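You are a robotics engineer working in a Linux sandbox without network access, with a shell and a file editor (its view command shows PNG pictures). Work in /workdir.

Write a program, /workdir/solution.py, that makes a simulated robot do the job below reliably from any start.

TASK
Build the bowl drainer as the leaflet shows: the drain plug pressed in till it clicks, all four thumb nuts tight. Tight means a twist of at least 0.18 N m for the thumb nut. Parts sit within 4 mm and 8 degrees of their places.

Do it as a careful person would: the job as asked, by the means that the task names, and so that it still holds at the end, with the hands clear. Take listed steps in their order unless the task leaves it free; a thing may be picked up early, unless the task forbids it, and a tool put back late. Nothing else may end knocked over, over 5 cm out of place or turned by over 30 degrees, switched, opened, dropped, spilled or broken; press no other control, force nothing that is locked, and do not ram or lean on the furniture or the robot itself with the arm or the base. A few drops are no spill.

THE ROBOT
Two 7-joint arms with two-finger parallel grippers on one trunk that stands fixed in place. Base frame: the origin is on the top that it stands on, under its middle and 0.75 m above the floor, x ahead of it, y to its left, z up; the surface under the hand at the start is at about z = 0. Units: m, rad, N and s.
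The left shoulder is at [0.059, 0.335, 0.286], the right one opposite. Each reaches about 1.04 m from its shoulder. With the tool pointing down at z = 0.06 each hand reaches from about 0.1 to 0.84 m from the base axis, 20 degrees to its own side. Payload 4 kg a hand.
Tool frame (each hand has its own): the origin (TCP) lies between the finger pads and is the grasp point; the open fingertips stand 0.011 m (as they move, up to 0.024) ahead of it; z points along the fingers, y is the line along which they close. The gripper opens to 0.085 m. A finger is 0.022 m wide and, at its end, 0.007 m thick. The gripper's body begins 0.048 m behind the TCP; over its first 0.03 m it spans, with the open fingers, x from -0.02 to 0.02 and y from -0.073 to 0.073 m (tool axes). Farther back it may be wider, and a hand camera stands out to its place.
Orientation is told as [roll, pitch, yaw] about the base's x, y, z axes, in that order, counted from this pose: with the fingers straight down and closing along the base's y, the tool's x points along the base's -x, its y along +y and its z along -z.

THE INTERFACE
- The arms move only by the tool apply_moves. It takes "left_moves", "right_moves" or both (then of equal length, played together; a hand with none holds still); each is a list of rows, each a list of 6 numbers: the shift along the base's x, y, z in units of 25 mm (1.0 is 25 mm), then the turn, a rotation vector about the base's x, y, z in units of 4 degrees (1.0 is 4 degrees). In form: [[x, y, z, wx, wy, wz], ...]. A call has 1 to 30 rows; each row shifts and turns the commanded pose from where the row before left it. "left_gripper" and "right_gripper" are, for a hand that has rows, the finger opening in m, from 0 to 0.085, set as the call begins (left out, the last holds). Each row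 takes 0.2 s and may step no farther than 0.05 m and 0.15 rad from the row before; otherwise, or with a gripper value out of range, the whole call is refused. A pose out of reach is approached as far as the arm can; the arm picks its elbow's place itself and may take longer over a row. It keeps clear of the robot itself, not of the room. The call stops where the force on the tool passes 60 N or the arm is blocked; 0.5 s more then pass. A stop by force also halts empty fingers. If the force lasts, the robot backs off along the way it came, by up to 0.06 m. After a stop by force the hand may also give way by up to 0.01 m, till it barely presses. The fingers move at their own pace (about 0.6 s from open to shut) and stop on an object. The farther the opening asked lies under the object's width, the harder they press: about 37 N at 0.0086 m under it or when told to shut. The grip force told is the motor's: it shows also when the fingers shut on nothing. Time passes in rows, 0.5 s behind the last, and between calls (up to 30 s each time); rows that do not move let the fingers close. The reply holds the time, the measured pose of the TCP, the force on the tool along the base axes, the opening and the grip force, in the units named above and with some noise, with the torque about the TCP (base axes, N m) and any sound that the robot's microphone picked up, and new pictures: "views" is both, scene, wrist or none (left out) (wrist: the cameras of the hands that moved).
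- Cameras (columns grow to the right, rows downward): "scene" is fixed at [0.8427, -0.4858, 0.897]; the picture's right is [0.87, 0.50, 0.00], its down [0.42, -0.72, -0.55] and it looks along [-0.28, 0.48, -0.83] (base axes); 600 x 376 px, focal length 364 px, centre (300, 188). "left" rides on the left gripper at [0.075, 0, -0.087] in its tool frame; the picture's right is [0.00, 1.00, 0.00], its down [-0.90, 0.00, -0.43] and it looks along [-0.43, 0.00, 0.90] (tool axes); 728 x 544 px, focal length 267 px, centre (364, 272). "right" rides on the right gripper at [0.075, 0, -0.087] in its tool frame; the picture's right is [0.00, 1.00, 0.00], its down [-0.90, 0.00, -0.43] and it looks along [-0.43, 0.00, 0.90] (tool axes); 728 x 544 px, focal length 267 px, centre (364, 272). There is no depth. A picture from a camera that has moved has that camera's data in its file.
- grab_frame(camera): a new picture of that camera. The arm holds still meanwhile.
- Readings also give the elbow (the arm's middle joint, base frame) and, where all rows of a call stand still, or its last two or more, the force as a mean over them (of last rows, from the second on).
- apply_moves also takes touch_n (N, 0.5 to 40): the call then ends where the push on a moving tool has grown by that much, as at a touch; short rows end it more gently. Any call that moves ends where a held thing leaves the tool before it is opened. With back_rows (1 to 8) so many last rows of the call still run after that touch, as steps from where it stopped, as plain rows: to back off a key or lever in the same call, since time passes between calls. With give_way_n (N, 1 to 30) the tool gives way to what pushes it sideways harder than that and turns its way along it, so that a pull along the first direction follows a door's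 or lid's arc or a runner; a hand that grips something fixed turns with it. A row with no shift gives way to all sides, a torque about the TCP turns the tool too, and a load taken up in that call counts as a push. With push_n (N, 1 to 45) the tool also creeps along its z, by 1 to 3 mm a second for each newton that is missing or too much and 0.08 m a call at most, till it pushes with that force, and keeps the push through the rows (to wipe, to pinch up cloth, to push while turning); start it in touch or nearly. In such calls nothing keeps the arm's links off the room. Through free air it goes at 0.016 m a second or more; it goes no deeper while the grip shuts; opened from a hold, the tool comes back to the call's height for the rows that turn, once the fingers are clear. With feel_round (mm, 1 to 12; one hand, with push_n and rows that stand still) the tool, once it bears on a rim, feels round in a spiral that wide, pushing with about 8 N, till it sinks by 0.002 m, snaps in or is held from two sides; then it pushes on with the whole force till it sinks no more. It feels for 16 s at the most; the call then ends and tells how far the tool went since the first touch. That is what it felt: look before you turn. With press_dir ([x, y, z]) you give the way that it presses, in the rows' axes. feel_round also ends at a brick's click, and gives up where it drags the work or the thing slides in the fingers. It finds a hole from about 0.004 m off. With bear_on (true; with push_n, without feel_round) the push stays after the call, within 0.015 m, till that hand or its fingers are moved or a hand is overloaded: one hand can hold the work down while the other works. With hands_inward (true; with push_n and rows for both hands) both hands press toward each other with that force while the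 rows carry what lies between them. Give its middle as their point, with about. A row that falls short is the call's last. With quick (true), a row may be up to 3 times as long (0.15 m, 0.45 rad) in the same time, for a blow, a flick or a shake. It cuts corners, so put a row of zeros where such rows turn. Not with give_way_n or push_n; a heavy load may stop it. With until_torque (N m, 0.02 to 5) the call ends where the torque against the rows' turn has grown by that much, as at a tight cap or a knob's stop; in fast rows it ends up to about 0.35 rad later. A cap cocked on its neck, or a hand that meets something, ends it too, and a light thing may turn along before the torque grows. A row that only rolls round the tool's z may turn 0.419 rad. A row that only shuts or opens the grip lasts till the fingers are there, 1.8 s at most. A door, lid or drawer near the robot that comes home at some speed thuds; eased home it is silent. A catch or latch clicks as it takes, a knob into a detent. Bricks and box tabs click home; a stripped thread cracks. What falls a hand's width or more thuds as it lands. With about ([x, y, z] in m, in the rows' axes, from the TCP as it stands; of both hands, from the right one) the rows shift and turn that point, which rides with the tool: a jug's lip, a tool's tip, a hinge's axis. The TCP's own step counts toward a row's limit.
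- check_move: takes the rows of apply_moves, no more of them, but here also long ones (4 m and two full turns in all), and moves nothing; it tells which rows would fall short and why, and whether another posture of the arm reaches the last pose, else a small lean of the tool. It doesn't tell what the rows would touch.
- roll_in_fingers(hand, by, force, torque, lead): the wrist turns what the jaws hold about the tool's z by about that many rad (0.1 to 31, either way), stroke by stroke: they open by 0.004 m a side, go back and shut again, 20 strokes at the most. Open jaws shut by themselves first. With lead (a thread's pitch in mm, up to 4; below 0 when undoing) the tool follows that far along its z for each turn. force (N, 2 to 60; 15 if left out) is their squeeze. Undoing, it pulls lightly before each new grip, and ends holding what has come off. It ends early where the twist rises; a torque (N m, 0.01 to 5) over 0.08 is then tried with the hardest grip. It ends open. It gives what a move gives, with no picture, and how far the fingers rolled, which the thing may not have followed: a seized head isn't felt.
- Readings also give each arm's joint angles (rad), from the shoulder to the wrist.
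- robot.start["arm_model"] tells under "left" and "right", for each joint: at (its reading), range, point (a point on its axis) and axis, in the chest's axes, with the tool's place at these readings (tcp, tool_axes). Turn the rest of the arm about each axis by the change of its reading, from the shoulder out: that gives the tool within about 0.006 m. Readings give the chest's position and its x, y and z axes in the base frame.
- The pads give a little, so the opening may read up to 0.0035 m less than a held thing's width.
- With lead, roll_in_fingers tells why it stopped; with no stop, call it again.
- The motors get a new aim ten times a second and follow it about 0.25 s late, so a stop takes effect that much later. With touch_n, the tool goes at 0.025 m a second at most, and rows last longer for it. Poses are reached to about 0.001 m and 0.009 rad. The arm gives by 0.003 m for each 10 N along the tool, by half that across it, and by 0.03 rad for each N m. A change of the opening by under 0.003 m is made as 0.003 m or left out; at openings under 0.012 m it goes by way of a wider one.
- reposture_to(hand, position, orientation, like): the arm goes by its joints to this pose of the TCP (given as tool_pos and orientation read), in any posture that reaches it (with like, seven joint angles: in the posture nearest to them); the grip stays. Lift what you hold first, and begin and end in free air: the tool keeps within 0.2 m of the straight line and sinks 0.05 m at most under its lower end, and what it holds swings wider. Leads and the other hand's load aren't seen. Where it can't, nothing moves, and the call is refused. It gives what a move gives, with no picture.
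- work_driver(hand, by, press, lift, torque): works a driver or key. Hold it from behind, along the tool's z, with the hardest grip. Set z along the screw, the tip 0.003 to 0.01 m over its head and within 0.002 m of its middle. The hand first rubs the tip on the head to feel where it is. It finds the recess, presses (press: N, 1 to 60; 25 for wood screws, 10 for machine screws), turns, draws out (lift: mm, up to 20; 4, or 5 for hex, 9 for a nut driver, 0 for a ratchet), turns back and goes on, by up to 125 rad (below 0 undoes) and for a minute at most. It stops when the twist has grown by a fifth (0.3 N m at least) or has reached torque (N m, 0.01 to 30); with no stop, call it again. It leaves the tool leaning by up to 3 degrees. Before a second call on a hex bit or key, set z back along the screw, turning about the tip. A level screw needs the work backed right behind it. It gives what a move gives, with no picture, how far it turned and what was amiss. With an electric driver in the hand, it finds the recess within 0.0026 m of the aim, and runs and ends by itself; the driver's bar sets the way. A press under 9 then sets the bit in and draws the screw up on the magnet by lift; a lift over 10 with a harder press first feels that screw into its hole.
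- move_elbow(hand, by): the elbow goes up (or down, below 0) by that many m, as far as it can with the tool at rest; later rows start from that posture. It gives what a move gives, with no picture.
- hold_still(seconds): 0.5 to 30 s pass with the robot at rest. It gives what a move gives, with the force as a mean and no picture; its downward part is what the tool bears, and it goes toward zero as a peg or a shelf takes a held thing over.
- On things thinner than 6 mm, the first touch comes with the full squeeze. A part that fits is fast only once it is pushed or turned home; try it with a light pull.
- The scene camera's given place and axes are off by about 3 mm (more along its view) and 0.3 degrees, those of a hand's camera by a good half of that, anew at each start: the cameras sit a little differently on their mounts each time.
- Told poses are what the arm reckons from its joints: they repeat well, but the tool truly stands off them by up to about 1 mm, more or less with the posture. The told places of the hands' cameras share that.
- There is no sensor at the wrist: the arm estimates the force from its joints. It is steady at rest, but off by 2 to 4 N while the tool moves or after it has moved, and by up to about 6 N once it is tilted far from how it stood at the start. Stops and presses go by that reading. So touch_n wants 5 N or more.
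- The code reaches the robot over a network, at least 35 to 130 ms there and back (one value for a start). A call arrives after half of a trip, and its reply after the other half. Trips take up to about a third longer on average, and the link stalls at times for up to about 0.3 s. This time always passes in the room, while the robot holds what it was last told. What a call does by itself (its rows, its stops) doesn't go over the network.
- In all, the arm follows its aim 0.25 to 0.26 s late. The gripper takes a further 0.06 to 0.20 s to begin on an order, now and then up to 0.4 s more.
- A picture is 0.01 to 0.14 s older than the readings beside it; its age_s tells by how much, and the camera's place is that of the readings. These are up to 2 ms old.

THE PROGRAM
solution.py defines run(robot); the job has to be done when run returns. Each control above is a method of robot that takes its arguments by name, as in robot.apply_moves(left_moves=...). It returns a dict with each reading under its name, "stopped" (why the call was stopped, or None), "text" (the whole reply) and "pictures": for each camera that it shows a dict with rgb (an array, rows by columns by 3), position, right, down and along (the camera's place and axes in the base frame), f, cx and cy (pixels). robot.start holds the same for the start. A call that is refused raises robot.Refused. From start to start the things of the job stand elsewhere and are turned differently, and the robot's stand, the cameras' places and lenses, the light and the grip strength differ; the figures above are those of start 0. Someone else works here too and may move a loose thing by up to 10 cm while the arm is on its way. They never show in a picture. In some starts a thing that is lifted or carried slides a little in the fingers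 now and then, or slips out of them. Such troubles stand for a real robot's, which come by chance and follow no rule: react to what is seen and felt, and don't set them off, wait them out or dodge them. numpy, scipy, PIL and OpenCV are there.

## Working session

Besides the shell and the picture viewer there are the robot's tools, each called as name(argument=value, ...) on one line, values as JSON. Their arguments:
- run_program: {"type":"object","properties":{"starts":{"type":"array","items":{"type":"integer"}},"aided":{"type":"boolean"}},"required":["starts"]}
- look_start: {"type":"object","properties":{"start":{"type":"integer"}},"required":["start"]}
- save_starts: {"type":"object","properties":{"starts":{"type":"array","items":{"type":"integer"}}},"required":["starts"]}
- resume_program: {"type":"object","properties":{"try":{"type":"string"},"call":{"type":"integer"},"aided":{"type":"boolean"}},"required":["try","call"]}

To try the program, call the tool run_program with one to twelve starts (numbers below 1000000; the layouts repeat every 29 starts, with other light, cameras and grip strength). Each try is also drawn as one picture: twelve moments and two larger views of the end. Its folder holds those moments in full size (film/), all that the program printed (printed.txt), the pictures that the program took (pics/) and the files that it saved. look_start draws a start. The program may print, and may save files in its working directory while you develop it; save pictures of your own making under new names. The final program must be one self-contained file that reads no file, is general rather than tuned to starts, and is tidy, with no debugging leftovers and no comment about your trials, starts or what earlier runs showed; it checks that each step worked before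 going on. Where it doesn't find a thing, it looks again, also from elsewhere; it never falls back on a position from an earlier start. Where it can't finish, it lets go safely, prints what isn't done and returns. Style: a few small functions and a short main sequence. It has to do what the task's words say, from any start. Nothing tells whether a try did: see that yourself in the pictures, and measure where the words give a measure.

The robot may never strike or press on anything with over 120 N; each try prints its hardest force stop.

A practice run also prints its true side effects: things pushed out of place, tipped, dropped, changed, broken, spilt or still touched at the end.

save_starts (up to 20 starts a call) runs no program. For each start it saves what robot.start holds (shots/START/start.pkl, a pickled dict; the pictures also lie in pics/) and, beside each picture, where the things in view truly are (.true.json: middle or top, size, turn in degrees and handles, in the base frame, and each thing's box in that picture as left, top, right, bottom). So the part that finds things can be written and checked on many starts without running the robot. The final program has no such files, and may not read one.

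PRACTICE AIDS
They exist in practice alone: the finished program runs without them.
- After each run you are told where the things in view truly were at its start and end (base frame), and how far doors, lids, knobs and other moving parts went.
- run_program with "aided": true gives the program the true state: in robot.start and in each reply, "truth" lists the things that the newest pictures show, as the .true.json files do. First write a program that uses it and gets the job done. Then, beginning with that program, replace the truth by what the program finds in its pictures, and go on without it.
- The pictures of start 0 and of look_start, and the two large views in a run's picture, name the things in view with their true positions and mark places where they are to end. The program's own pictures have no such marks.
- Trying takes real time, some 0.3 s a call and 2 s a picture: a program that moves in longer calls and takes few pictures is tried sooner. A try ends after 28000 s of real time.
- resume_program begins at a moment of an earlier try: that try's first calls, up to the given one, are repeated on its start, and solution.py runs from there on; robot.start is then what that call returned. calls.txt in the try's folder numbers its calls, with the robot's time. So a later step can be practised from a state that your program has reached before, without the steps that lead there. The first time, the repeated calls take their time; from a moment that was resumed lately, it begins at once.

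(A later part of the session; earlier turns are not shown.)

View /workdir/runs/006_start0/film.png

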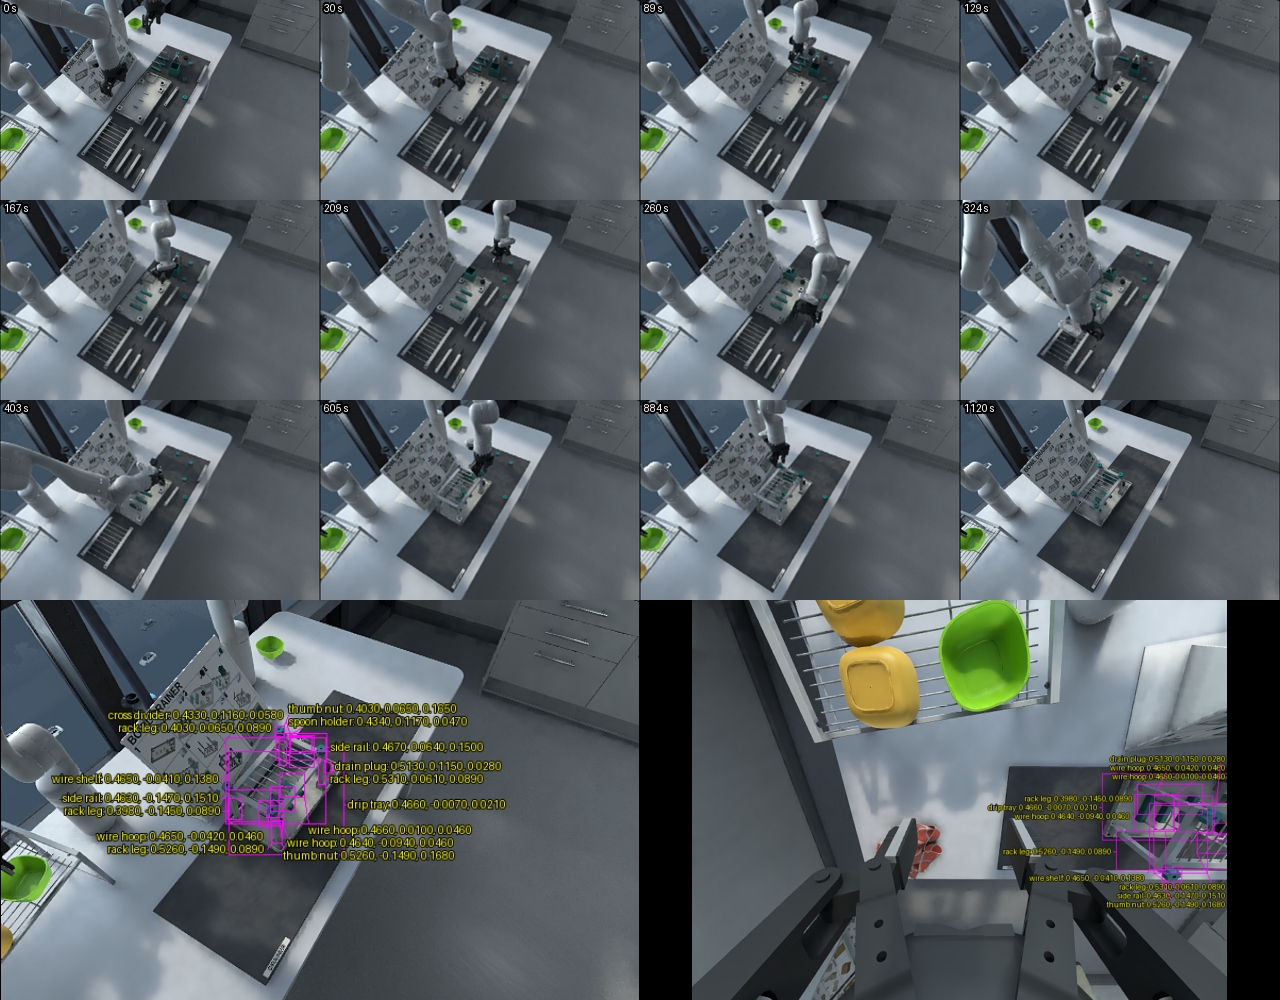

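```bash
cd /workdir; cat > clean.sh <<'E'
sed -E "s/(left|right) joints allow a turn about the tool's z of: \[[^]]*\]( \| )?//; s/; the commanded pose now lies on the row's line, as far along as the tool got//g; s/\| stopped in row.*//; s/the force on the tool changed by as much as was asked/TOUCH/; s/stopped in row [0-9]+ \((left|right) hand\): the force on the tool changed by as much as was asked//; s/hardest press of base, trunk or arm so far/HARD/; s/_moves//; s/'//g; s/, views: wrist/ V/; s/(left|right)_gripper/g/; s/stops so far/st/; s/apply //" "$@" | grep -vE '^#[0-9]+ t[0-9.]+ \[[^]]*\] \{(left|right): [0-9]+(, g: [0-9.]+)?( V)?\} *(HARD: [0-9]+ N \| st: [0-9]+)? *$' | awk '/^   load/{if(l){l=0;next} l=1} {print}'
E
sh clean.sh runs/006_start0/printed.txt | cut -c1-260 | awk '/^#61 /{p=1} p'
```

```text
#61 t192.8 [0.0+3.3s] {left: 8, touch_n: 7} stopped in row 5 (left hand): TOUCH 
   lowered d[ 0.4 -0.8 12.3] r[-0.1  0.   0. ] F [0.7 0.7 1.9] gap 51.9
#62 t198.1 [0.0+14.5s] {left: 3, push_n: 15, feel_round: 4} stopped in row 3 (left hand): it sank and bears again, or is held from two sides; the commanded pose is now the measured one the left tool went since the first touch: [-0.0039, 0.0043, -0.0118] 
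   felt d[-3.8  3.7  0.3] r[-0.  -0.3 -0.1] F [ 1.5  0.4 -0.1] gap 51.9
#63 t199.8 [0.0+5.8s] {left: 6, push_n: 20}  
   pressed d[-3.3  3.4  0.1] r[-0.  -0.2 -0.1] F [-2.5  2.8 19. ] gap 51.9
   tray drip tray q0.68 d[-2.5  4.1 -0. ] r[0.1 0.  0.4] err [-0.2 -0.3 -0.2] tilt 0/0
   inspect spoon holder q0.85 d[ 0.2 -0.7  0.2] r[-0.3 -0.3 -0.5] err [-0.1 -0.8  0.1] tilt 0/0
===== cross divider real 501 call 65
   plan cross divider 0.09 left 
   relocate cross divider q0.84 d[-0.1 -0.2 -0.4] r[-0.  -0.   0.2] err [-0.5 -0.5 -0.4] tilt 0/0
#68 t208.1 [0.0+1.9s] {left: 2, touch_n: 9}  
   load q0.76 d[-0.6 -0.4  0.2] r[0.4 0.4 0.5] err [-1.4  0.7 -1.7] tilt 0/1
   tray drip tray q0.77 d[-0.2  0.  -0. ] r[ 0.1 -0.  -0. ] err [-0.4 -0.3 -0.2] tilt 0/0
#72 t219.7 [0.0+23.3s] {left: 26, touch_n: 7}  
   lowered d[ 0.8 -0.2 -0.6] r[ 0.2 -0.1  0.3] F [-0.4  1.   3.1] gap 2.9
#73 t221.4 [0.0+7.8s] {left: 6, push_n: 20}  
   pressed d[ 0.6 -0.4 -1. ] r[ 0.1 -0.3  0.2] F [-4.5  2.8 20. ] gap 2.9
   tray drip tray q0.79 d[ 0.3 -0.2 -0.2] r[-0.1  0.   0.1] err [-0.1 -0.5 -0.3] tilt 0/0
   inspect cross divider q0.90 d[-0.2 -0.5 -0.2] r[-0.2  0.2  0.6] err [-1.3  0.  -1.3] tilt 0/0
===== rack leg real 570 call 75
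   plan rack leg 1.01 left 
   relocate rack leg q0.72 d[-0.7 -1.1  0.2] r[-0.2  0.1  0.1] err [-0.5 -2.2 -0. ] tilt 90/90
#78 t232.3 [0.0+5.3s] {left: 10, touch_n: 9}  
   load q0.75 d[ 0.7 -0.7  0.7] r[ 0.2 -0.3 -0.3] err [-1.  -0.8 -2.5] tilt 1/0
   tray drip tray q0.78 d[-0.4  0.1  0.5] r[-0.2 -0.  -0.2] err [-0.5 -0.4  0.2] tilt 0/0
#83 t246.1 [0.0+10.8s] {left: 12, touch_n: 7}  
   lowered d[ 0.4 -0.5 -1. ] r[ 0.1  0.1 -0.2] F [-0.5 -1.5 -1.6] gap 12.8
#84 t247.8 [0.0+9.1s] {left: 6, push_n: 20}  
   pressed d[ 0.  -0.6 -1.5] r[-0.6 -0.2 -0.4] F [ 0.6  1.6 18.7] gap 12.8
   tray drip tray q0.66 d[ 0.4 -0.4 -0.1] r[-0.3  0.   0.2] err [-0.1 -0.7  0.1] tilt 0/0
   inspect rack leg q0.73 d[ 1.3 -0.8 -0.2] r[ 1.1 -0.4 -0.3] err [-0.4 -2.7 -1.9] tilt 1/0
   plan rack leg 1.11 left 
   relocate rack leg q0.72 d[-1.3 -0.9  0.5] r[-0.2 -0.1 -0.3] err [-0.6 -2.1  0.1] tilt 90/90
#90 t262.2 [0.0+1.5s] {left: 3, touch_n: 9}  
   load q0.68 d[0.1 0.3 0.6] r[-0.  -0.1  0.1] err [-0.1 -0.9 -2.2] tilt 1/1
   tray drip tray q0.74 d[ 0.2  0.8 -0.5] r[ 0.   0.  -0.3] err [ 0.   0.1 -0.4] tilt 0/0
#95 t275.4 [0.0+6.9s] {left: 11, touch_n: 7}  
   lowered d[-0.1 -0.3 -1.4] r[-0.3  0.2 -0. ] F [ 1.2 -0.2  2.3] gap 12.8
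#96 t277.2 [0.0+5.2s] {left: 6, push_n: 20}  
   pressed d[-0.3 -1.2 -1.9] r[-1.1 -0.2 -0.2] F [ 0.5  1.4 19.6] gap 12.8
   tray drip tray q0.77 d[-0.4  0.  -0.2] r[0. 0. 0.] err [-0.3  0.1 -0.6] tilt 0/0
   inspect rack leg q0.46 d[ 0.1 -0.  -1. ] r[ 0.1 -0.2  0. ] err [-0.9  0.5 -2.4] tilt 0/0
   plan rack leg 1.32 right 
   relocate rack leg q0.64 d[ 0.6 -0.1  0.3] r[-0.2 -0.1  0.2] err [ 0.5 -1.1  0.2] tilt 90/90
#102 t294.2 [0.0+1.9s] {right: 6, touch_n: 9}  
   load q0.60 d[1.2 0.2 0.1] r[0.  0.2 0. ] err [ 0.3 -0.6 -2. ] tilt 1/0
   tray drip tray q0.59 d[0.7 0.8 0.2] r[ 0.4 -0.   0.1] err [ 0.4  0.8 -0.4] tilt 0/0
#106 t304.7 [0.0+7.9s] {right: 12, touch_n: 7}  
   lowered d[-0.6 -0.8  0.6] r[-0.1 -0.1  0.1] F [ 4.2 -1.9  5.8] gap 12.8
#107 t306.5 [0.0+5.1s] {right: 6, push_n: 20}  
   pressed d[ 0.2 -0.2 -0. ] r[ 0.6 -0.1  0.3] F [ 1.2 -4.  19.1] gap 13.3
   tray drip tray q0.58 d[-0.3  0.6  0.4] r[ 0.1 -0.   0. ] err [0.1 1.4 0.1] tilt 0/0
   inspect rack leg q0.57 d[0.1 1.9 0.4] r[-0.9 -0.2  1. ] err [-0.3  3.2 -1.6] tilt 1/0
   plan rack leg 1.15 right 
   relocate rack leg q0.64 d[0.7 0.2 0.3] r[-0.2  0.2  0.2] err [ 0.6 -1.2  0.2] tilt 90/90
#112 t317.1 [0.0+2.6s] {right: 6, touch_n: 9}  
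#114 t320.7 [0.1+4.7s] {right: 30} stopped in row 10 (right hand): the held thing left the tool; the commanded pose is now the measured one heard: thud 
Trying again: the rack leg slipped out of the fingers
   find rack leg [(0.84, 0.64, [577, -338, 13], 90), (0.82, 0.52, [576, -368, 13], 90), (0.73, 0.4, [575, -389, 13], 90), (0.66, 0.35, [578, -310, 13], 90)]
   plan rack leg 1.16 right 
   relocate rack leg q0.62 d[ 0.2 -0.3  0.6] r[-0.2  0.   0.2] err [ 0.  -1.2  0.3] tilt 90/90
#118 t330.2 [0.0+1.8s] {right: 6, touch_n: 9}  
   load q0.54 d[ 5.   0.8 -6.8] r[-0.3  5.1  0.4] err [ 0.2 -2.1 -2.8] tilt 5/0
   tray drip tray q0.56 d[ 0.1 -0.7 -0.4] r[-0.1  0.   0.2] err [ 0.2  0.7 -0.4] tilt 0/0
#122 t341.0 [0.2+4.3s] {right: 7, touch_n: 9 V}  
   load q0.58 d[ 0.8  0.1 -2.4] r[-0.1  1.7  0.1] err [-0.  -2.5 -2.1] tilt 1/6
   tray drip tray q0.58 d[-0.2  0.4 -0.2] r[ 0.1 -0.  -0. ] err [ 0.   1.1 -0.6] tilt 0/0
#124 t343.8 [0.0+4.8s] {right: 11, touch_n: 7} stopped in row 6 (right hand): TOUCH 
   lowered d[-0.   0.3 23.6] r[-0.2 -0.2 -0. ] F [ 3.   0.7 -0.3] gap 12.8
#125 t349.7 [0.0+20.8s] {right: 3, push_n: 15, feel_round: 4} stopped in row 3 (right hand): the arm was blocked (hand on something outside); the commanded pose is now the measured one the right tool went since the first touch: [0.0063, 0.01, -0.0174] | the ri
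   felt d[ 6.7 10.2  5.8] r[ 3.4 -2.7  0.5] F [ 3.6  0.6 -0.9] gap 13.3
#126 t351.4 [0.0+6.2s] {right: 6, push_n: 20} stopped in row 6 (right hand): the arm was blocked (hand on something outside); the commanded pose is now the measured one the right wrist leant on something, up to 69 N | HARD: 69 N | st: 2 
   pressed d[15.4 15.9  8.4] r[ 5.  -5.3  0.8] F [ 3.6  0.5 -1.7] gap 13.3
   load q0.46 d[ 1.4  0.1 -2.4] r[0.  1.7 0.2] err [-0.1 -2.8 -2.7] tilt 1/8
   tray drip tray q0.58 d[ 0.4 -1.4  0.1] r[ 0.  -0.  -0.1] err [ 0.4  0.6 -0.5] tilt 0/0
#130 t358.5 [0.0+9.9s] {right: 12, touch_n: 7}  the right wrist leant on something, up to 14 N | HARD: 69 N | st: 2
   lowered d[1.3 1.8 3.6] r[ 0.6 -0.6  0.1] F [ 2.5  1.3 -0.9] gap 12.8
#131 t360.1 [0.0+7.1s] {right: 6, push_n: 20} stopped in row 6 (right hand): the arm was blocked (hand on something outside); the commanded pose is now the measured one the right wrist leant on something, up to 70 N | HARD: 69 N | st: 3 
   pressed d[7.9 7.7 5.1] r[ 1.8 -2.4  0.8] F [ 3.3  1.1 -0.9] gap 13.3
   load q0.43 d[-2.3  0.   3.1] r[ 0.1 -2.   0.2] err [-0.2 -2.2 -1.8] tilt 3/10
   tray drip tray q0.57 d[ 0.4 -2.6 -0.2] r[-0.   0.  -0.3] err [-0.3  0.  -0.6] tilt 0/0
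#134 t364.7 [0.2+4.8s] {right: 4, touch_n: 9 V}  HARD: 69 N | st: 3
   load q0.53 d[ 0.4 -0.3  0. ] r[ 0.1  0.1 -0.6] err [-0.5 -1.6 -2.7] tilt 1/8
   tray drip tray q0.58 d[-0.1  0.3  0. ] r[ 0.  0. -0.] err [-0.4  0.3 -0.6] tilt 0/0
#136 t367.5 [0.0+4.9s] {right: 12, touch_n: 7} stopped in row 6 (right hand): TOUCH HARD: 69 N | st: 3 
   lowered d[-0.1  0.4 23.2] r[-0.1  0.1 -0.2] F [3.  2.1 1.3] gap 12.8
#137 t372.9 [0.0+19.5s] {right: 3, push_n: 15, feel_round: 4} stopped in row 3 (right hand): the arm was blocked (hand on something outside); the commanded pose is now the measured one the right tool went since the first touch: [0.0078, 0.0097, -0.019] | the r
   felt d[ 7.8 10.   4.1] r[ 3.5 -2.1  0.3] F [ 4.   0.6 -0.4] gap 13.3
#138 t374.5 [0.0+5.2s] {right: 6, push_n: 20} stopped in row 6 (right hand): the arm was blocked (hand on something outside); the commanded pose is now the measured one the right wrist leant on something, up to 70 N | HARD: 69 N | st: 5 
   pressed d[16.1 16.7  7.4] r[ 4.9 -4.7  0.7] F [2.9 1.7 1.7] gap 13.3
#139 t375.7 [0.0+3.1s] {right: 3}  the right wrist leant on something, up to 20 N | HARD: 69 N | st: 5
Trying again: the rack leg does not go in
   load q0.72 d[-0.9  0.9  0.2] r[-0.1 -0.4  0.8] err [ 0.7 -1.2  2.8] tilt 89/82
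#141 t383.6 [0.1+4.8s] {right: 8, touch_n: 6}  HARD: 69 N | st: 5
   plan rack leg 1.81 right 
   relocate rack leg q0.66 d[ 1.1  1.2 -0.9] r[0.7 0.  0.6] err [ 0.8  0.3 -0.2] tilt 90/90
#146 t395.0 [0.0+2.3s] {right: 5, touch_n: 9}  HARD: 69 N | st: 5
   load q0.76 d[-0.7  0.8 -0.4] r[-0.2 -0.2 -0.6] err [-0.4  0.2 -0.5] tilt 1/0
   tray drip tray q0.61 d[ 0.9 -0.5  0.1] r[-0.   0.  -0.5] err [-0.5  0.8 -0.4] tilt 0/0
#151 t406.7 [0.0+4.8s] {right: 12, touch_n: 7} stopped in row 6 (right hand): TOUCH HARD: 69 N | st: 5 
   lowered d[-0.   0.8 25.2] r[-0.1  0.2 -0. ] F [3.5 0.6 0. ] gap 12.8
#152 t411.4 [0.0+18.5s] {right: 3, push_n: 15, feel_round: 4} stopped in row 3 (right hand): it sank and bears again, or is held from two sides; the commanded pose is now the measured one the right tool went since the first touch: [-0.0005, -0.0016, -0.024] | 
   felt d[-1.  -1.4  1. ] r[ 0.2 -1.2  0.1] F [ 3.4 -0.2  0.9] gap 12.8
#153 t413.2 [0.0+7.1s] {right: 6, push_n: 20}  HARD: 69 N | st: 5
   pressed d[-0.4 -0.9  0.4] r[ 1.2 -1.4  0.2] F [ 2.3 -2.5 20.8] gap 13.3
   tray drip tray q0.63 d[ 0.3 -0.9  0.4] r[ 0.   0.1 -0.1] err [ 0.8  0.9 -0.1] tilt 0/0
   inspect rack leg q0.69 d[0.2 0.4 0.8] r[ 0.2 -0.4 -0.2] err [-0.2  0.6 -0.6] tilt 1/0
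===== wire shelf real 1076 call 155
   plan wire shelf 0.9 right 
   relocate wire shelf q0.76 d[ 0.6 -0.1  0.8] r[-0.1 -0.2  0. ] err [1.2 0.4 1.5] tilt 0/0
#158 t426.5 [0.0+3.1s] {right: 6, touch_n: 9}  HARD: 69 N | st: 5
   load q0.59 d[-0.8 -0.1  0.2] r[ 0.3 -0.1  0.1] err [0.6 0.  1.6] tilt 1/1
   tray drip tray q0.62 d[-0.1 -0.2  0.1] r[-0.  -0.1 -0. ] err [0.7 0.7 0.1] tilt 0/0
#162 t438.2 [0.0+6.9s] {right: 15, touch_n: 7} stopped in row 15 (right hand): TOUCH HARD: 69 N | st: 5 
   lowered d[0.7 0.5 1.5] r[-0.2 -0.3  0.3] F [-0.8  0.4 -1.5] gap 46.4
#163 t440.0 [0.0+5.5s] {right: 6, push_n: 20}  HARD: 69 N | st: 5
   pressed d[1.6 1.3 1.5] r[-0.1 -0.3  0.3] F [-3.2 -1.  18.4] gap 46.4
   tray drip tray q0.62 d[ 0.3 -0.1 -0. ] r[-0.1 -0.   0. ] err [1.  0.7 0.1] tilt 0/0
   inspect wire shelf q0.67 d[1.1 1.1 1.9] r[ 0.1 -0.5  0. ] err [0.4 0.6 1.6] tilt 1/0
===== side rail real 1148 call 165
   plan side rail 0.4 left 
   relocate side rail q0.95 d[ 0.2 -0.3  0.1] r[-0.2 -0.   0. ] err [-0.2 -0.7 -0.5] tilt 0/0
#170 t462.6 [0.0+1.7s] {left: 4, touch_n: 9}  HARD: 69 N | st: 5
   load q0.76 d[ 0.9 -0.1 -0.2] r[0.  0.9 0. ] err [-0.8 -0.8  1.5] tilt 1/0
   tray drip tray q0.71 d[-1.1 -0.4  0.1] r[ 0.   0.1 -0.1] err [-0.1  0.3  0.2] tilt 0/0
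#174 t473.3 [0.0+7.4s] {left: 11, touch_n: 7}  HARD: 69 N | st: 5
   lowered d[ 1.2 -0.8  1.4] r[ 0.  -0.8 -0.3] F [-0.1 -0.3  4.9] gap 14.5
#175 t475.0 [0.0+11.3s] {left: 6, push_n: 20}  HARD: 69 N | st: 5
   pressed d[ 1.4 -1.6  1.4] r[-0.1 -0.8 -0.3] F [-0.9  0.9 18.6] gap 14.5
   tray drip tray q0.72 d[ 0.  -0.7 -0.3] r[0.  0.1 0. ] err [-1.  -0.5 -0.1] tilt 0/0
   inspect side rail q0.83 d[ 0.9 -0.6 -0.2] r[ 0.1  0.3 -0.2] err [-0.5 -0.5 -1.4] tilt 0/0
   plan side rail 1.38 left 
   relocate side rail q0.81 d[-0.2 -0.8 -0.3] r[ 0.2 -0.1  0.1] err [-0.5 -0.5 -0.2] tilt 0/0
#180 t490.4 [0.0+13.2s] {left: 30, touch_n: 9}  HARD: 69 N | st: 5
#181 t491.9 [0.0+3.2s] {left: 4, touch_n: 9}  HARD: 69 N | st: 5
#183 t494.4 [0.1+5.9s] {left: 25 V} stopped in row 6 (left hand): the held thing left the tool; the commanded pose is now the measured one HARD: 69 N | st: 5 
Trying again: the side rail slipped out of the fingers
   find side rail [(0.8, 0.44, [593, 69, 13], 90), (0.78, 0.82, [594, 69, 13], 0), (0.65, 0.18, [592, 21, 13], 90), (0.64, 0.23, [712, 26, 7], 90), (0.62, 0.24, [594, 100, 13], 90), (0.62, 0.04, [643, -37, 13], 90)]
   plan side rail 1.38 left 
   relocate side rail q0.79 d[ 0.1 -0.3 -0. ] r[ 0. -0.  0.] err [-0.2 -1.  -0.2] tilt 0/0
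#187 t508.5 [0.0+12.9s] {left: 30, touch_n: 9}  HARD: 69 N | st: 5
#188 t509.9 [0.0+2.7s] {left: 4, touch_n: 9}  HARD: 69 N | st: 5
   load q0.77 d[-0.4  0.1  0.1] r[ 0.   0.8 -0.1] err [-0.9 -0.8  0.5] tilt 1/0
   tray drip tray q0.55 d[-0.3  0.3  0. ] r[ 0.  -0.1 -0. ] err [-1.3 -0.1 -0.1] tilt 0/0
#192 t520.7 [0.0+11.4s] {left: 11, touch_n: 7}  HARD: 69 N | st: 5
   lowered d[ 0.3 -0.3  1.8] r[-0.4 -0.8 -0. ] F [ 1.3 -0.8  4.9] gap 14.5
#193 t522.5 [0.0+10.7s] {left: 6, push_n: 20}  HARD: 69 N | st: 5
   pressed d[ 1.6 -2.1  1.5] r[-0.7 -0.9  0.2] F [ 0.1  1.2 19. ] gap 14.5
   tray drip tray q0.58 d[-0.4  0.4 -0.1] r[-0.  -0.  -0.1] err [-1.8  0.3 -0.2] tilt 0/0
   inspect side rail q0.75 d[ 2.  -1.1  1.6] r[ 0.1 -1.   0.2] err [-0.6 -0.1 -0.1] tilt 1/0
===== thumb nut real 1378 call 195
   plan thumb nut 0.01 left 
   relocate thumb nut q0.74 d[-0.3 -0.4 -0.1] r[-0.1 -0.4 -0.4] err [-59.5 114.4  -0.4] tilt 0/0
#198 t532.9 [0.0+2.5s] {left: 3, touch_n: 9}  HARD: 69 N | st: 5
   load q0.71 d[ 0.1 -0.3  0.1] r[0.5 1.7 0.2] err [-135.6  -31.9  174.4] tilt 2/0
   tray drip tray q0.71 d[ 0.6 -0.4 -0.1] r[ 0.  -0.1  0.2] err [-1.1 -0.1 -0.3] tilt 0/0
#202 t541.3 [0.0+10.5s] {left: 7, touch_n: 7} stopped in row 7 (left hand): TOUCH HARD: 69 N | st: 5 
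   lowered d[ 0.5 -0.   5.8] r[-0.3 -0.1  0. ] F [ 0.  -0.8  1.8] gap 24.9
#203 t604.6 [0.0+202.8s] roll_ {hand: left, by: 15.7, force: 20, torque: 0.27, lead: 1.0}  HARD: 69 N | st: 5 | fingers rolled: 15.708 | strokes: 6
   rolled d[3.2 0.2 4.5] r[  -5.8    1.4 -179.1] F [ 1.  -1.7 -0.8] gap 38.0
#204 t676.4 [0.0+191.4s] roll_ {hand: left, by: 15.7, force: 20, torque: 0.27, lead: 1.0}  HARD: 69 N | st: 5 | fingers rolled: 15.708 | strokes: 6
   rolled d[3.1 1.3 3.6] r[  -4.2    1.6 -178.8] F [ 1.7 -1.3  0.2] gap 38.0
   tray drip tray q0.70 d[ 0.3 -0.3  0.5] r[-0.   0.1 -0.1] err [-0.8 -0.4  0.3] tilt 0/0
   inspect thumb nut q0.67 d[-0.5  2.6  0.3] r[1.7 3.  2.2] err [-134.4  -30.7  150.7] tilt 4/0
   plan thumb nut 0.02 left 
   relocate thumb nut q0.73 d[ 0.9 -0.8 -0.6] r[-0.1 -0.3 -0.6] err [ 0.  -0.6 -0.1] tilt 0/0
#210 t689.6 [0.0+1.8s] {left: 3, touch_n: 9}  HARD: 69 N | st: 5
#212 t692.9 [0.1+6.5s] {left: 21 V} stopped in row 8 (left hand): the held thing left the tool; the commanded pose is now the measured one HARD: 69 N | st: 5 
Trying again: the thumb nut slipped out of the fingers
   plan thumb nut 0.03 left 
   relocate thumb nut q0.72 d[ 0.4 -0.2 -0.1] r[-0.1 -0.3 -0. ] err [-0.1 -0.5 -0.3] tilt 0/0
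#215 t699.4 [0.0+1.7s] {left: 3, touch_n: 9}  HARD: 69 N | st: 5
   load q0.78 d[-0.4  0.1  0.3] r[0.2 1.2 0.1] err [-0.9 -0.7 -1. ] tilt 1/1
   tray drip tray q0.68 d[-0.2  0.5 -0.3] r[-0.   0.   0.1] err [-1.   0.1 -0.1] tilt 0/0
#219 t708.8 [0.0+6.4s] {left: 7, touch_n: 7} stopped in row 7 (left hand): TOUCH HARD: 69 N | st: 5 
   lowered d[ 0.7 -0.4  5.9] r[-0.2  0.  -0.1] F [ 1.1 -1.7  1.1] gap 25.5
#220 t771.3 [0.0+185.7s] roll_ {hand: left, by: 15.7, force: 20, torque: 0.27, lead: 1.0}  HARD: 69 N | st: 5 | fingers rolled: 15.708 | strokes: 6
   rolled d[ 2.5 -0.6  4.7] r[  -3.6    2.6 -178.9] F [-0.2 -1.8  0.2] gap 38.3
#221 t830.6 [0.0+145.0s] roll_ {hand: left, by: 15.7, force: 20, torque: 0.27, lead: 1.0}  HARD: 69 N | st: 5 | fingers rolled: 13.439 | strokes: 5
   rolled d[ 1.7 -0.4  2.5] r[  2.7  -1.4 130.7] F [ 0.8 -2.   0.9] gap 38.3
#222 t884.0 [0.0+149.6s] roll_ {hand: left, by: 15.7, force: 20, torque: 0.27, lead: 1.0} the twist at the wrist rose to the torque asked for HARD: 69 N | st: 5 | fingers rolled: 8.762 | strokes: 5 | stopped: the twist at the wrist rose to the torque asked for
   rolled d[ 1.1 -0.1  1.4] r[  -2.9    1.5 -170.7] F [ 2.3  0.1 -0.7] gap 38.9
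   tray drip tray q0.69 d[ 1.3 -0.1  0.1] r[-0.1 -0.1 -0.2] err [-0.7  0.   0. ] tilt 0/0
   inspect thumb nut q0.71 d[ 0.3 -0.5 -0.9] r[-0.9  3.1  5.1] err [-0.5 -0.  -1.8] tilt 3/0
   plan thumb nut 0.03 left 
   relocate thumb nut q0.00 d[ 0.  -1.2  0. ] r[-0.7 -1.3  1.2] err [-81.8 249.7  -0.1] tilt 0/0
   find thumb nut [(0.56, 0.84, [472, 384, 14], 0), (0.49, 0.27, [482, 384, 19], 90), (0.47, 0.38, [467, 382, 14], 180), (0.44, 0.57, [475, 384, 15], 3), (0.43, 0.13, [494, 381, 19], 90), (0.4, -0.01, [684, 345, 18], 90), (0.39, 0.53, [473, 383, 14], 1), (0.39
Trying again: the thumb nut is not where it was
   plan thumb nut 0.35 left 
   relocate thumb nut q0.70 d[-0.2 -0.1 -0.1] r[ 0.  -0.1  0.6] err [-190.   284.5   -0.3] tilt 0/0
#229 t902.2 [0.0+1.8s] {left: 3, touch_n: 9}  HARD: 69 N | st: 5
   load q0.73 d[0.4 0.  0.6] r[0.  3.  0.1] err [  -6.1 -209.4   23.2] tilt 3/0
   tray drip tray q0.69 d[ 0.1 -0.5 -0.2] r[ 0.  0. -0.] err [-0.6 -0.4 -0.1] tilt 0/0
#232 t911.3 [0.3+4.9s] {left: 4, touch_n: 9 V}  HARD: 69 N | st: 5
   load q0.74 d[-0.2 -0.1  0.4] r[0.  0.5 0.1] err [  -6.4 -209.7   15.7] tilt 0/0
   tray drip tray q0.72 d[-0.2  0.2  0.3] r[-0.  0.  0.] err [-0.8 -0.3  0.1] tilt 0/0
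#234 t914.4 [0.0+7.5s] {left: 7, touch_n: 7} stopped in row 7 (left hand): TOUCH HARD: 69 N | st: 5 
   lowered d[0.1 0.5 4.6] r[ 0.  -0.4 -0.1] F [1.3 0.3 1. ] gap 24.9
#235 t975.9 [0.0+171.3s] roll_ {hand: left, by: 15.7, force: 20, torque: 0.27, lead: 1.0}  HARD: 69 N | st: 5 | fingers rolled: 15.533 | strokes: 6
   rolled d[0.3 0.7 4.2] r[  -3.1    9.3 -169.7] F [ 2.  -0.1  0.2] gap 38.0
   tray drip tray q0.66 d[-0.9 -0.5 -0.2] r[-0.1 -0.  -0.2] err [-0.7 -0.8 -0.1] tilt 0/0
   inspect thumb nut q0.69 d[ 0.5 -1.4  0.7] r[1.7 3.1 6.4] err [  -5.4 -212.5   -0.2] tilt 3/0
   plan thumb nut 2.32 left 
   relocate thumb nut q0.00 d[-0.6  0.6  0. ] r[-0.3  0.9 -0.3] err [-190.   284.6   -0.1] tilt 0/0
   find thumb nut [(0.35, -0.04, [528, 423, 19], 90), (0.34, -0.04, [517, 425, 19], 90), (0.33, -0.0, [570, 441, 18], 90), (0.33, -0.04, [564, 425, 19], 90), (0.33, -0.04, [493, 423, 19], 90)]
Trying again: the thumb nut is not where it was
   find thumb nut [(0.41, -0.04, [552, 429, 19], 90), (0.34, -0.03, [386, 426, 17], 44), (0.31, -0.03, [483, 429, 19], 90), (0.31, -0.04, [496, 428, 19], 90), (0.31, -0.04, [385, 335, 19], 90)]
   find thumb nut [(0.3, -0.03, [374, 274, 16], 8), (0.28, -0.04, [509, 428, 19], 90), (0.28, -0.04, [527, 429, 19], 90), (0.28, -0.04, [540, 429, 19], 90), (0.26, -0.01, [373, 423, 19], 90)]
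   find thumb nut [(0.32, -0.04, [578, 433, 19], 90), (0.31, -0.03, [622, 445, 17], 88), (0.29, -0.04, [600, 434, 19], 90), (0.26, -0.02, [490, 441, 18], 90), (0.25, -0.04, [449, 433, 19], 90)]
   find thumb nut [(0.33, -0.04, [377, 240, 19], 90), (0.32, -0.04, [377, 264, 19], 90), (0.31, -0.03, [371, 271, 17], 22), (0.31, 0.02, [361, 187, 19], 90), (0.29, -0.03, [376, 214, 18], 53)]
   find thumb nut [(0.42, -0.02, [563, 145, 19], 100), (0.24, -0.01, [416, 172, 19], 90)]
   find thumb nut [(0.35, -0.01, [678, 418, 16], 29), (0.35, -0.04, [676, 433, 19], 90), (0.31, -0.02, [687, 342, 13], 108), (0.31, -0.04, [649, 433, 17], 39), (0.31, 0.04, [689, 402, 13], 110), (0.2, -0.01, [679, 425, 17], 40)]
   find thumb nut [(0.42, -0.01, [568, 146, 19], 90), (0.33, 0.02, [689, 221, 16], 104), (0.32, 0.09, [690, 357, 12], 105), (0.32, -0.04, [692, 243, 13], 90), (0.32, -0.04, [681, 222, 19], 90)]
   find thumb nut [(0.41, 0.05, [383, 140, 33], 90), (0.34, 0.06, [381, 67, 33], 90), (0.33, -0.04, [376, 195, 19], 90), (0.31, 0.11, [381, 116, 32], 90), (0.3, -0.02, [377, 208, 18], 46)]
   find thumb nut [(0.65, 0.71, [661, 99, 13], 0), (0.56, 0.22, [662, 99, 14], 180), (0.5, 0.62, [661, 99, 13], 1), (0.44, 0.32, [662, 103, 16], 83), (0.43, -0.01, [560, 112, 19], 90), (0.42, 0.03, [556, 139, 19], 90), (0.37, 0.33, [663, 98, 15], 60)]
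   plan thumb nut 1.77 left 
   relocate thumb nut q0.75 d[ 0.2 -0.3  0.4] r[-0.1 -0.4  1.1] err [-0.5 -0.4 -0.1] tilt 0/0
#251 t1032.3 [0.0+1.2s] {left: 3, touch_n: 9}  HARD: 69 N | st: 5
   load q0.73 d[-0.3 -0.2  0.4] r[ 0.2  2.9 -0. ] err [-1.  -0.6 -0.5] tilt 3/1
   tray drip tray q0.72 d[0.  0.1 0.4] r[0. 0. 0.] err [-0.7 -0.7  0.3] tilt 0/0
#254 t1039.7 [0.3+4.3s] {left: 4, touch_n: 9 V}  HARD: 69 N | st: 5
   load q0.74 d[-0.  -0.   0.4] r[0.  0.9 0.1] err [-0.7 -0.2 -1.6] tilt 1/4
   tray drip tray q0.75 d[ 0.1 -0.2 -0.1] r[ 0. -0.  0.] err [-0.6 -0.8  0.2] tilt 0/0
#256 t1042.9 [0.0+7.9s] {left: 7, touch_n: 7} stopped in row 7 (left hand): TOUCH HARD: 69 N | st: 5 
   lowered d[0.6 0.1 5.3] r[ 0.3 -0.2 -0.1] F [ 0.2 -0.9  2.3] gap 24.9
#257 t1104.6 [0.0+192.7s] roll_ {hand: left, by: 15.7, force: 20, torque: 0.27, lead: 1.0}  HARD: 69 N | st: 5 | fingers rolled: 15.708 | strokes: 6
   rolled d[ 2.  -2.9  5.1] r[ -11.3    5.7 -179. ] F [ 2.1  0.6 -1.8] gap 38.0
   tray drip tray q0.53 d[ 1.3 -5.2 -0.1] r[-0.   0.  -0.1] err [-1.4 -1.   0.2] tilt 0/0
   inspect thumb nut q0.72 d[-0.8  1.3  3.4] r[3.4 3.8 0.6] err [-1.4  0.3 -0.3] tilt 5/0
END real 3011 in calls 2925 calls 262 pics 87
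```

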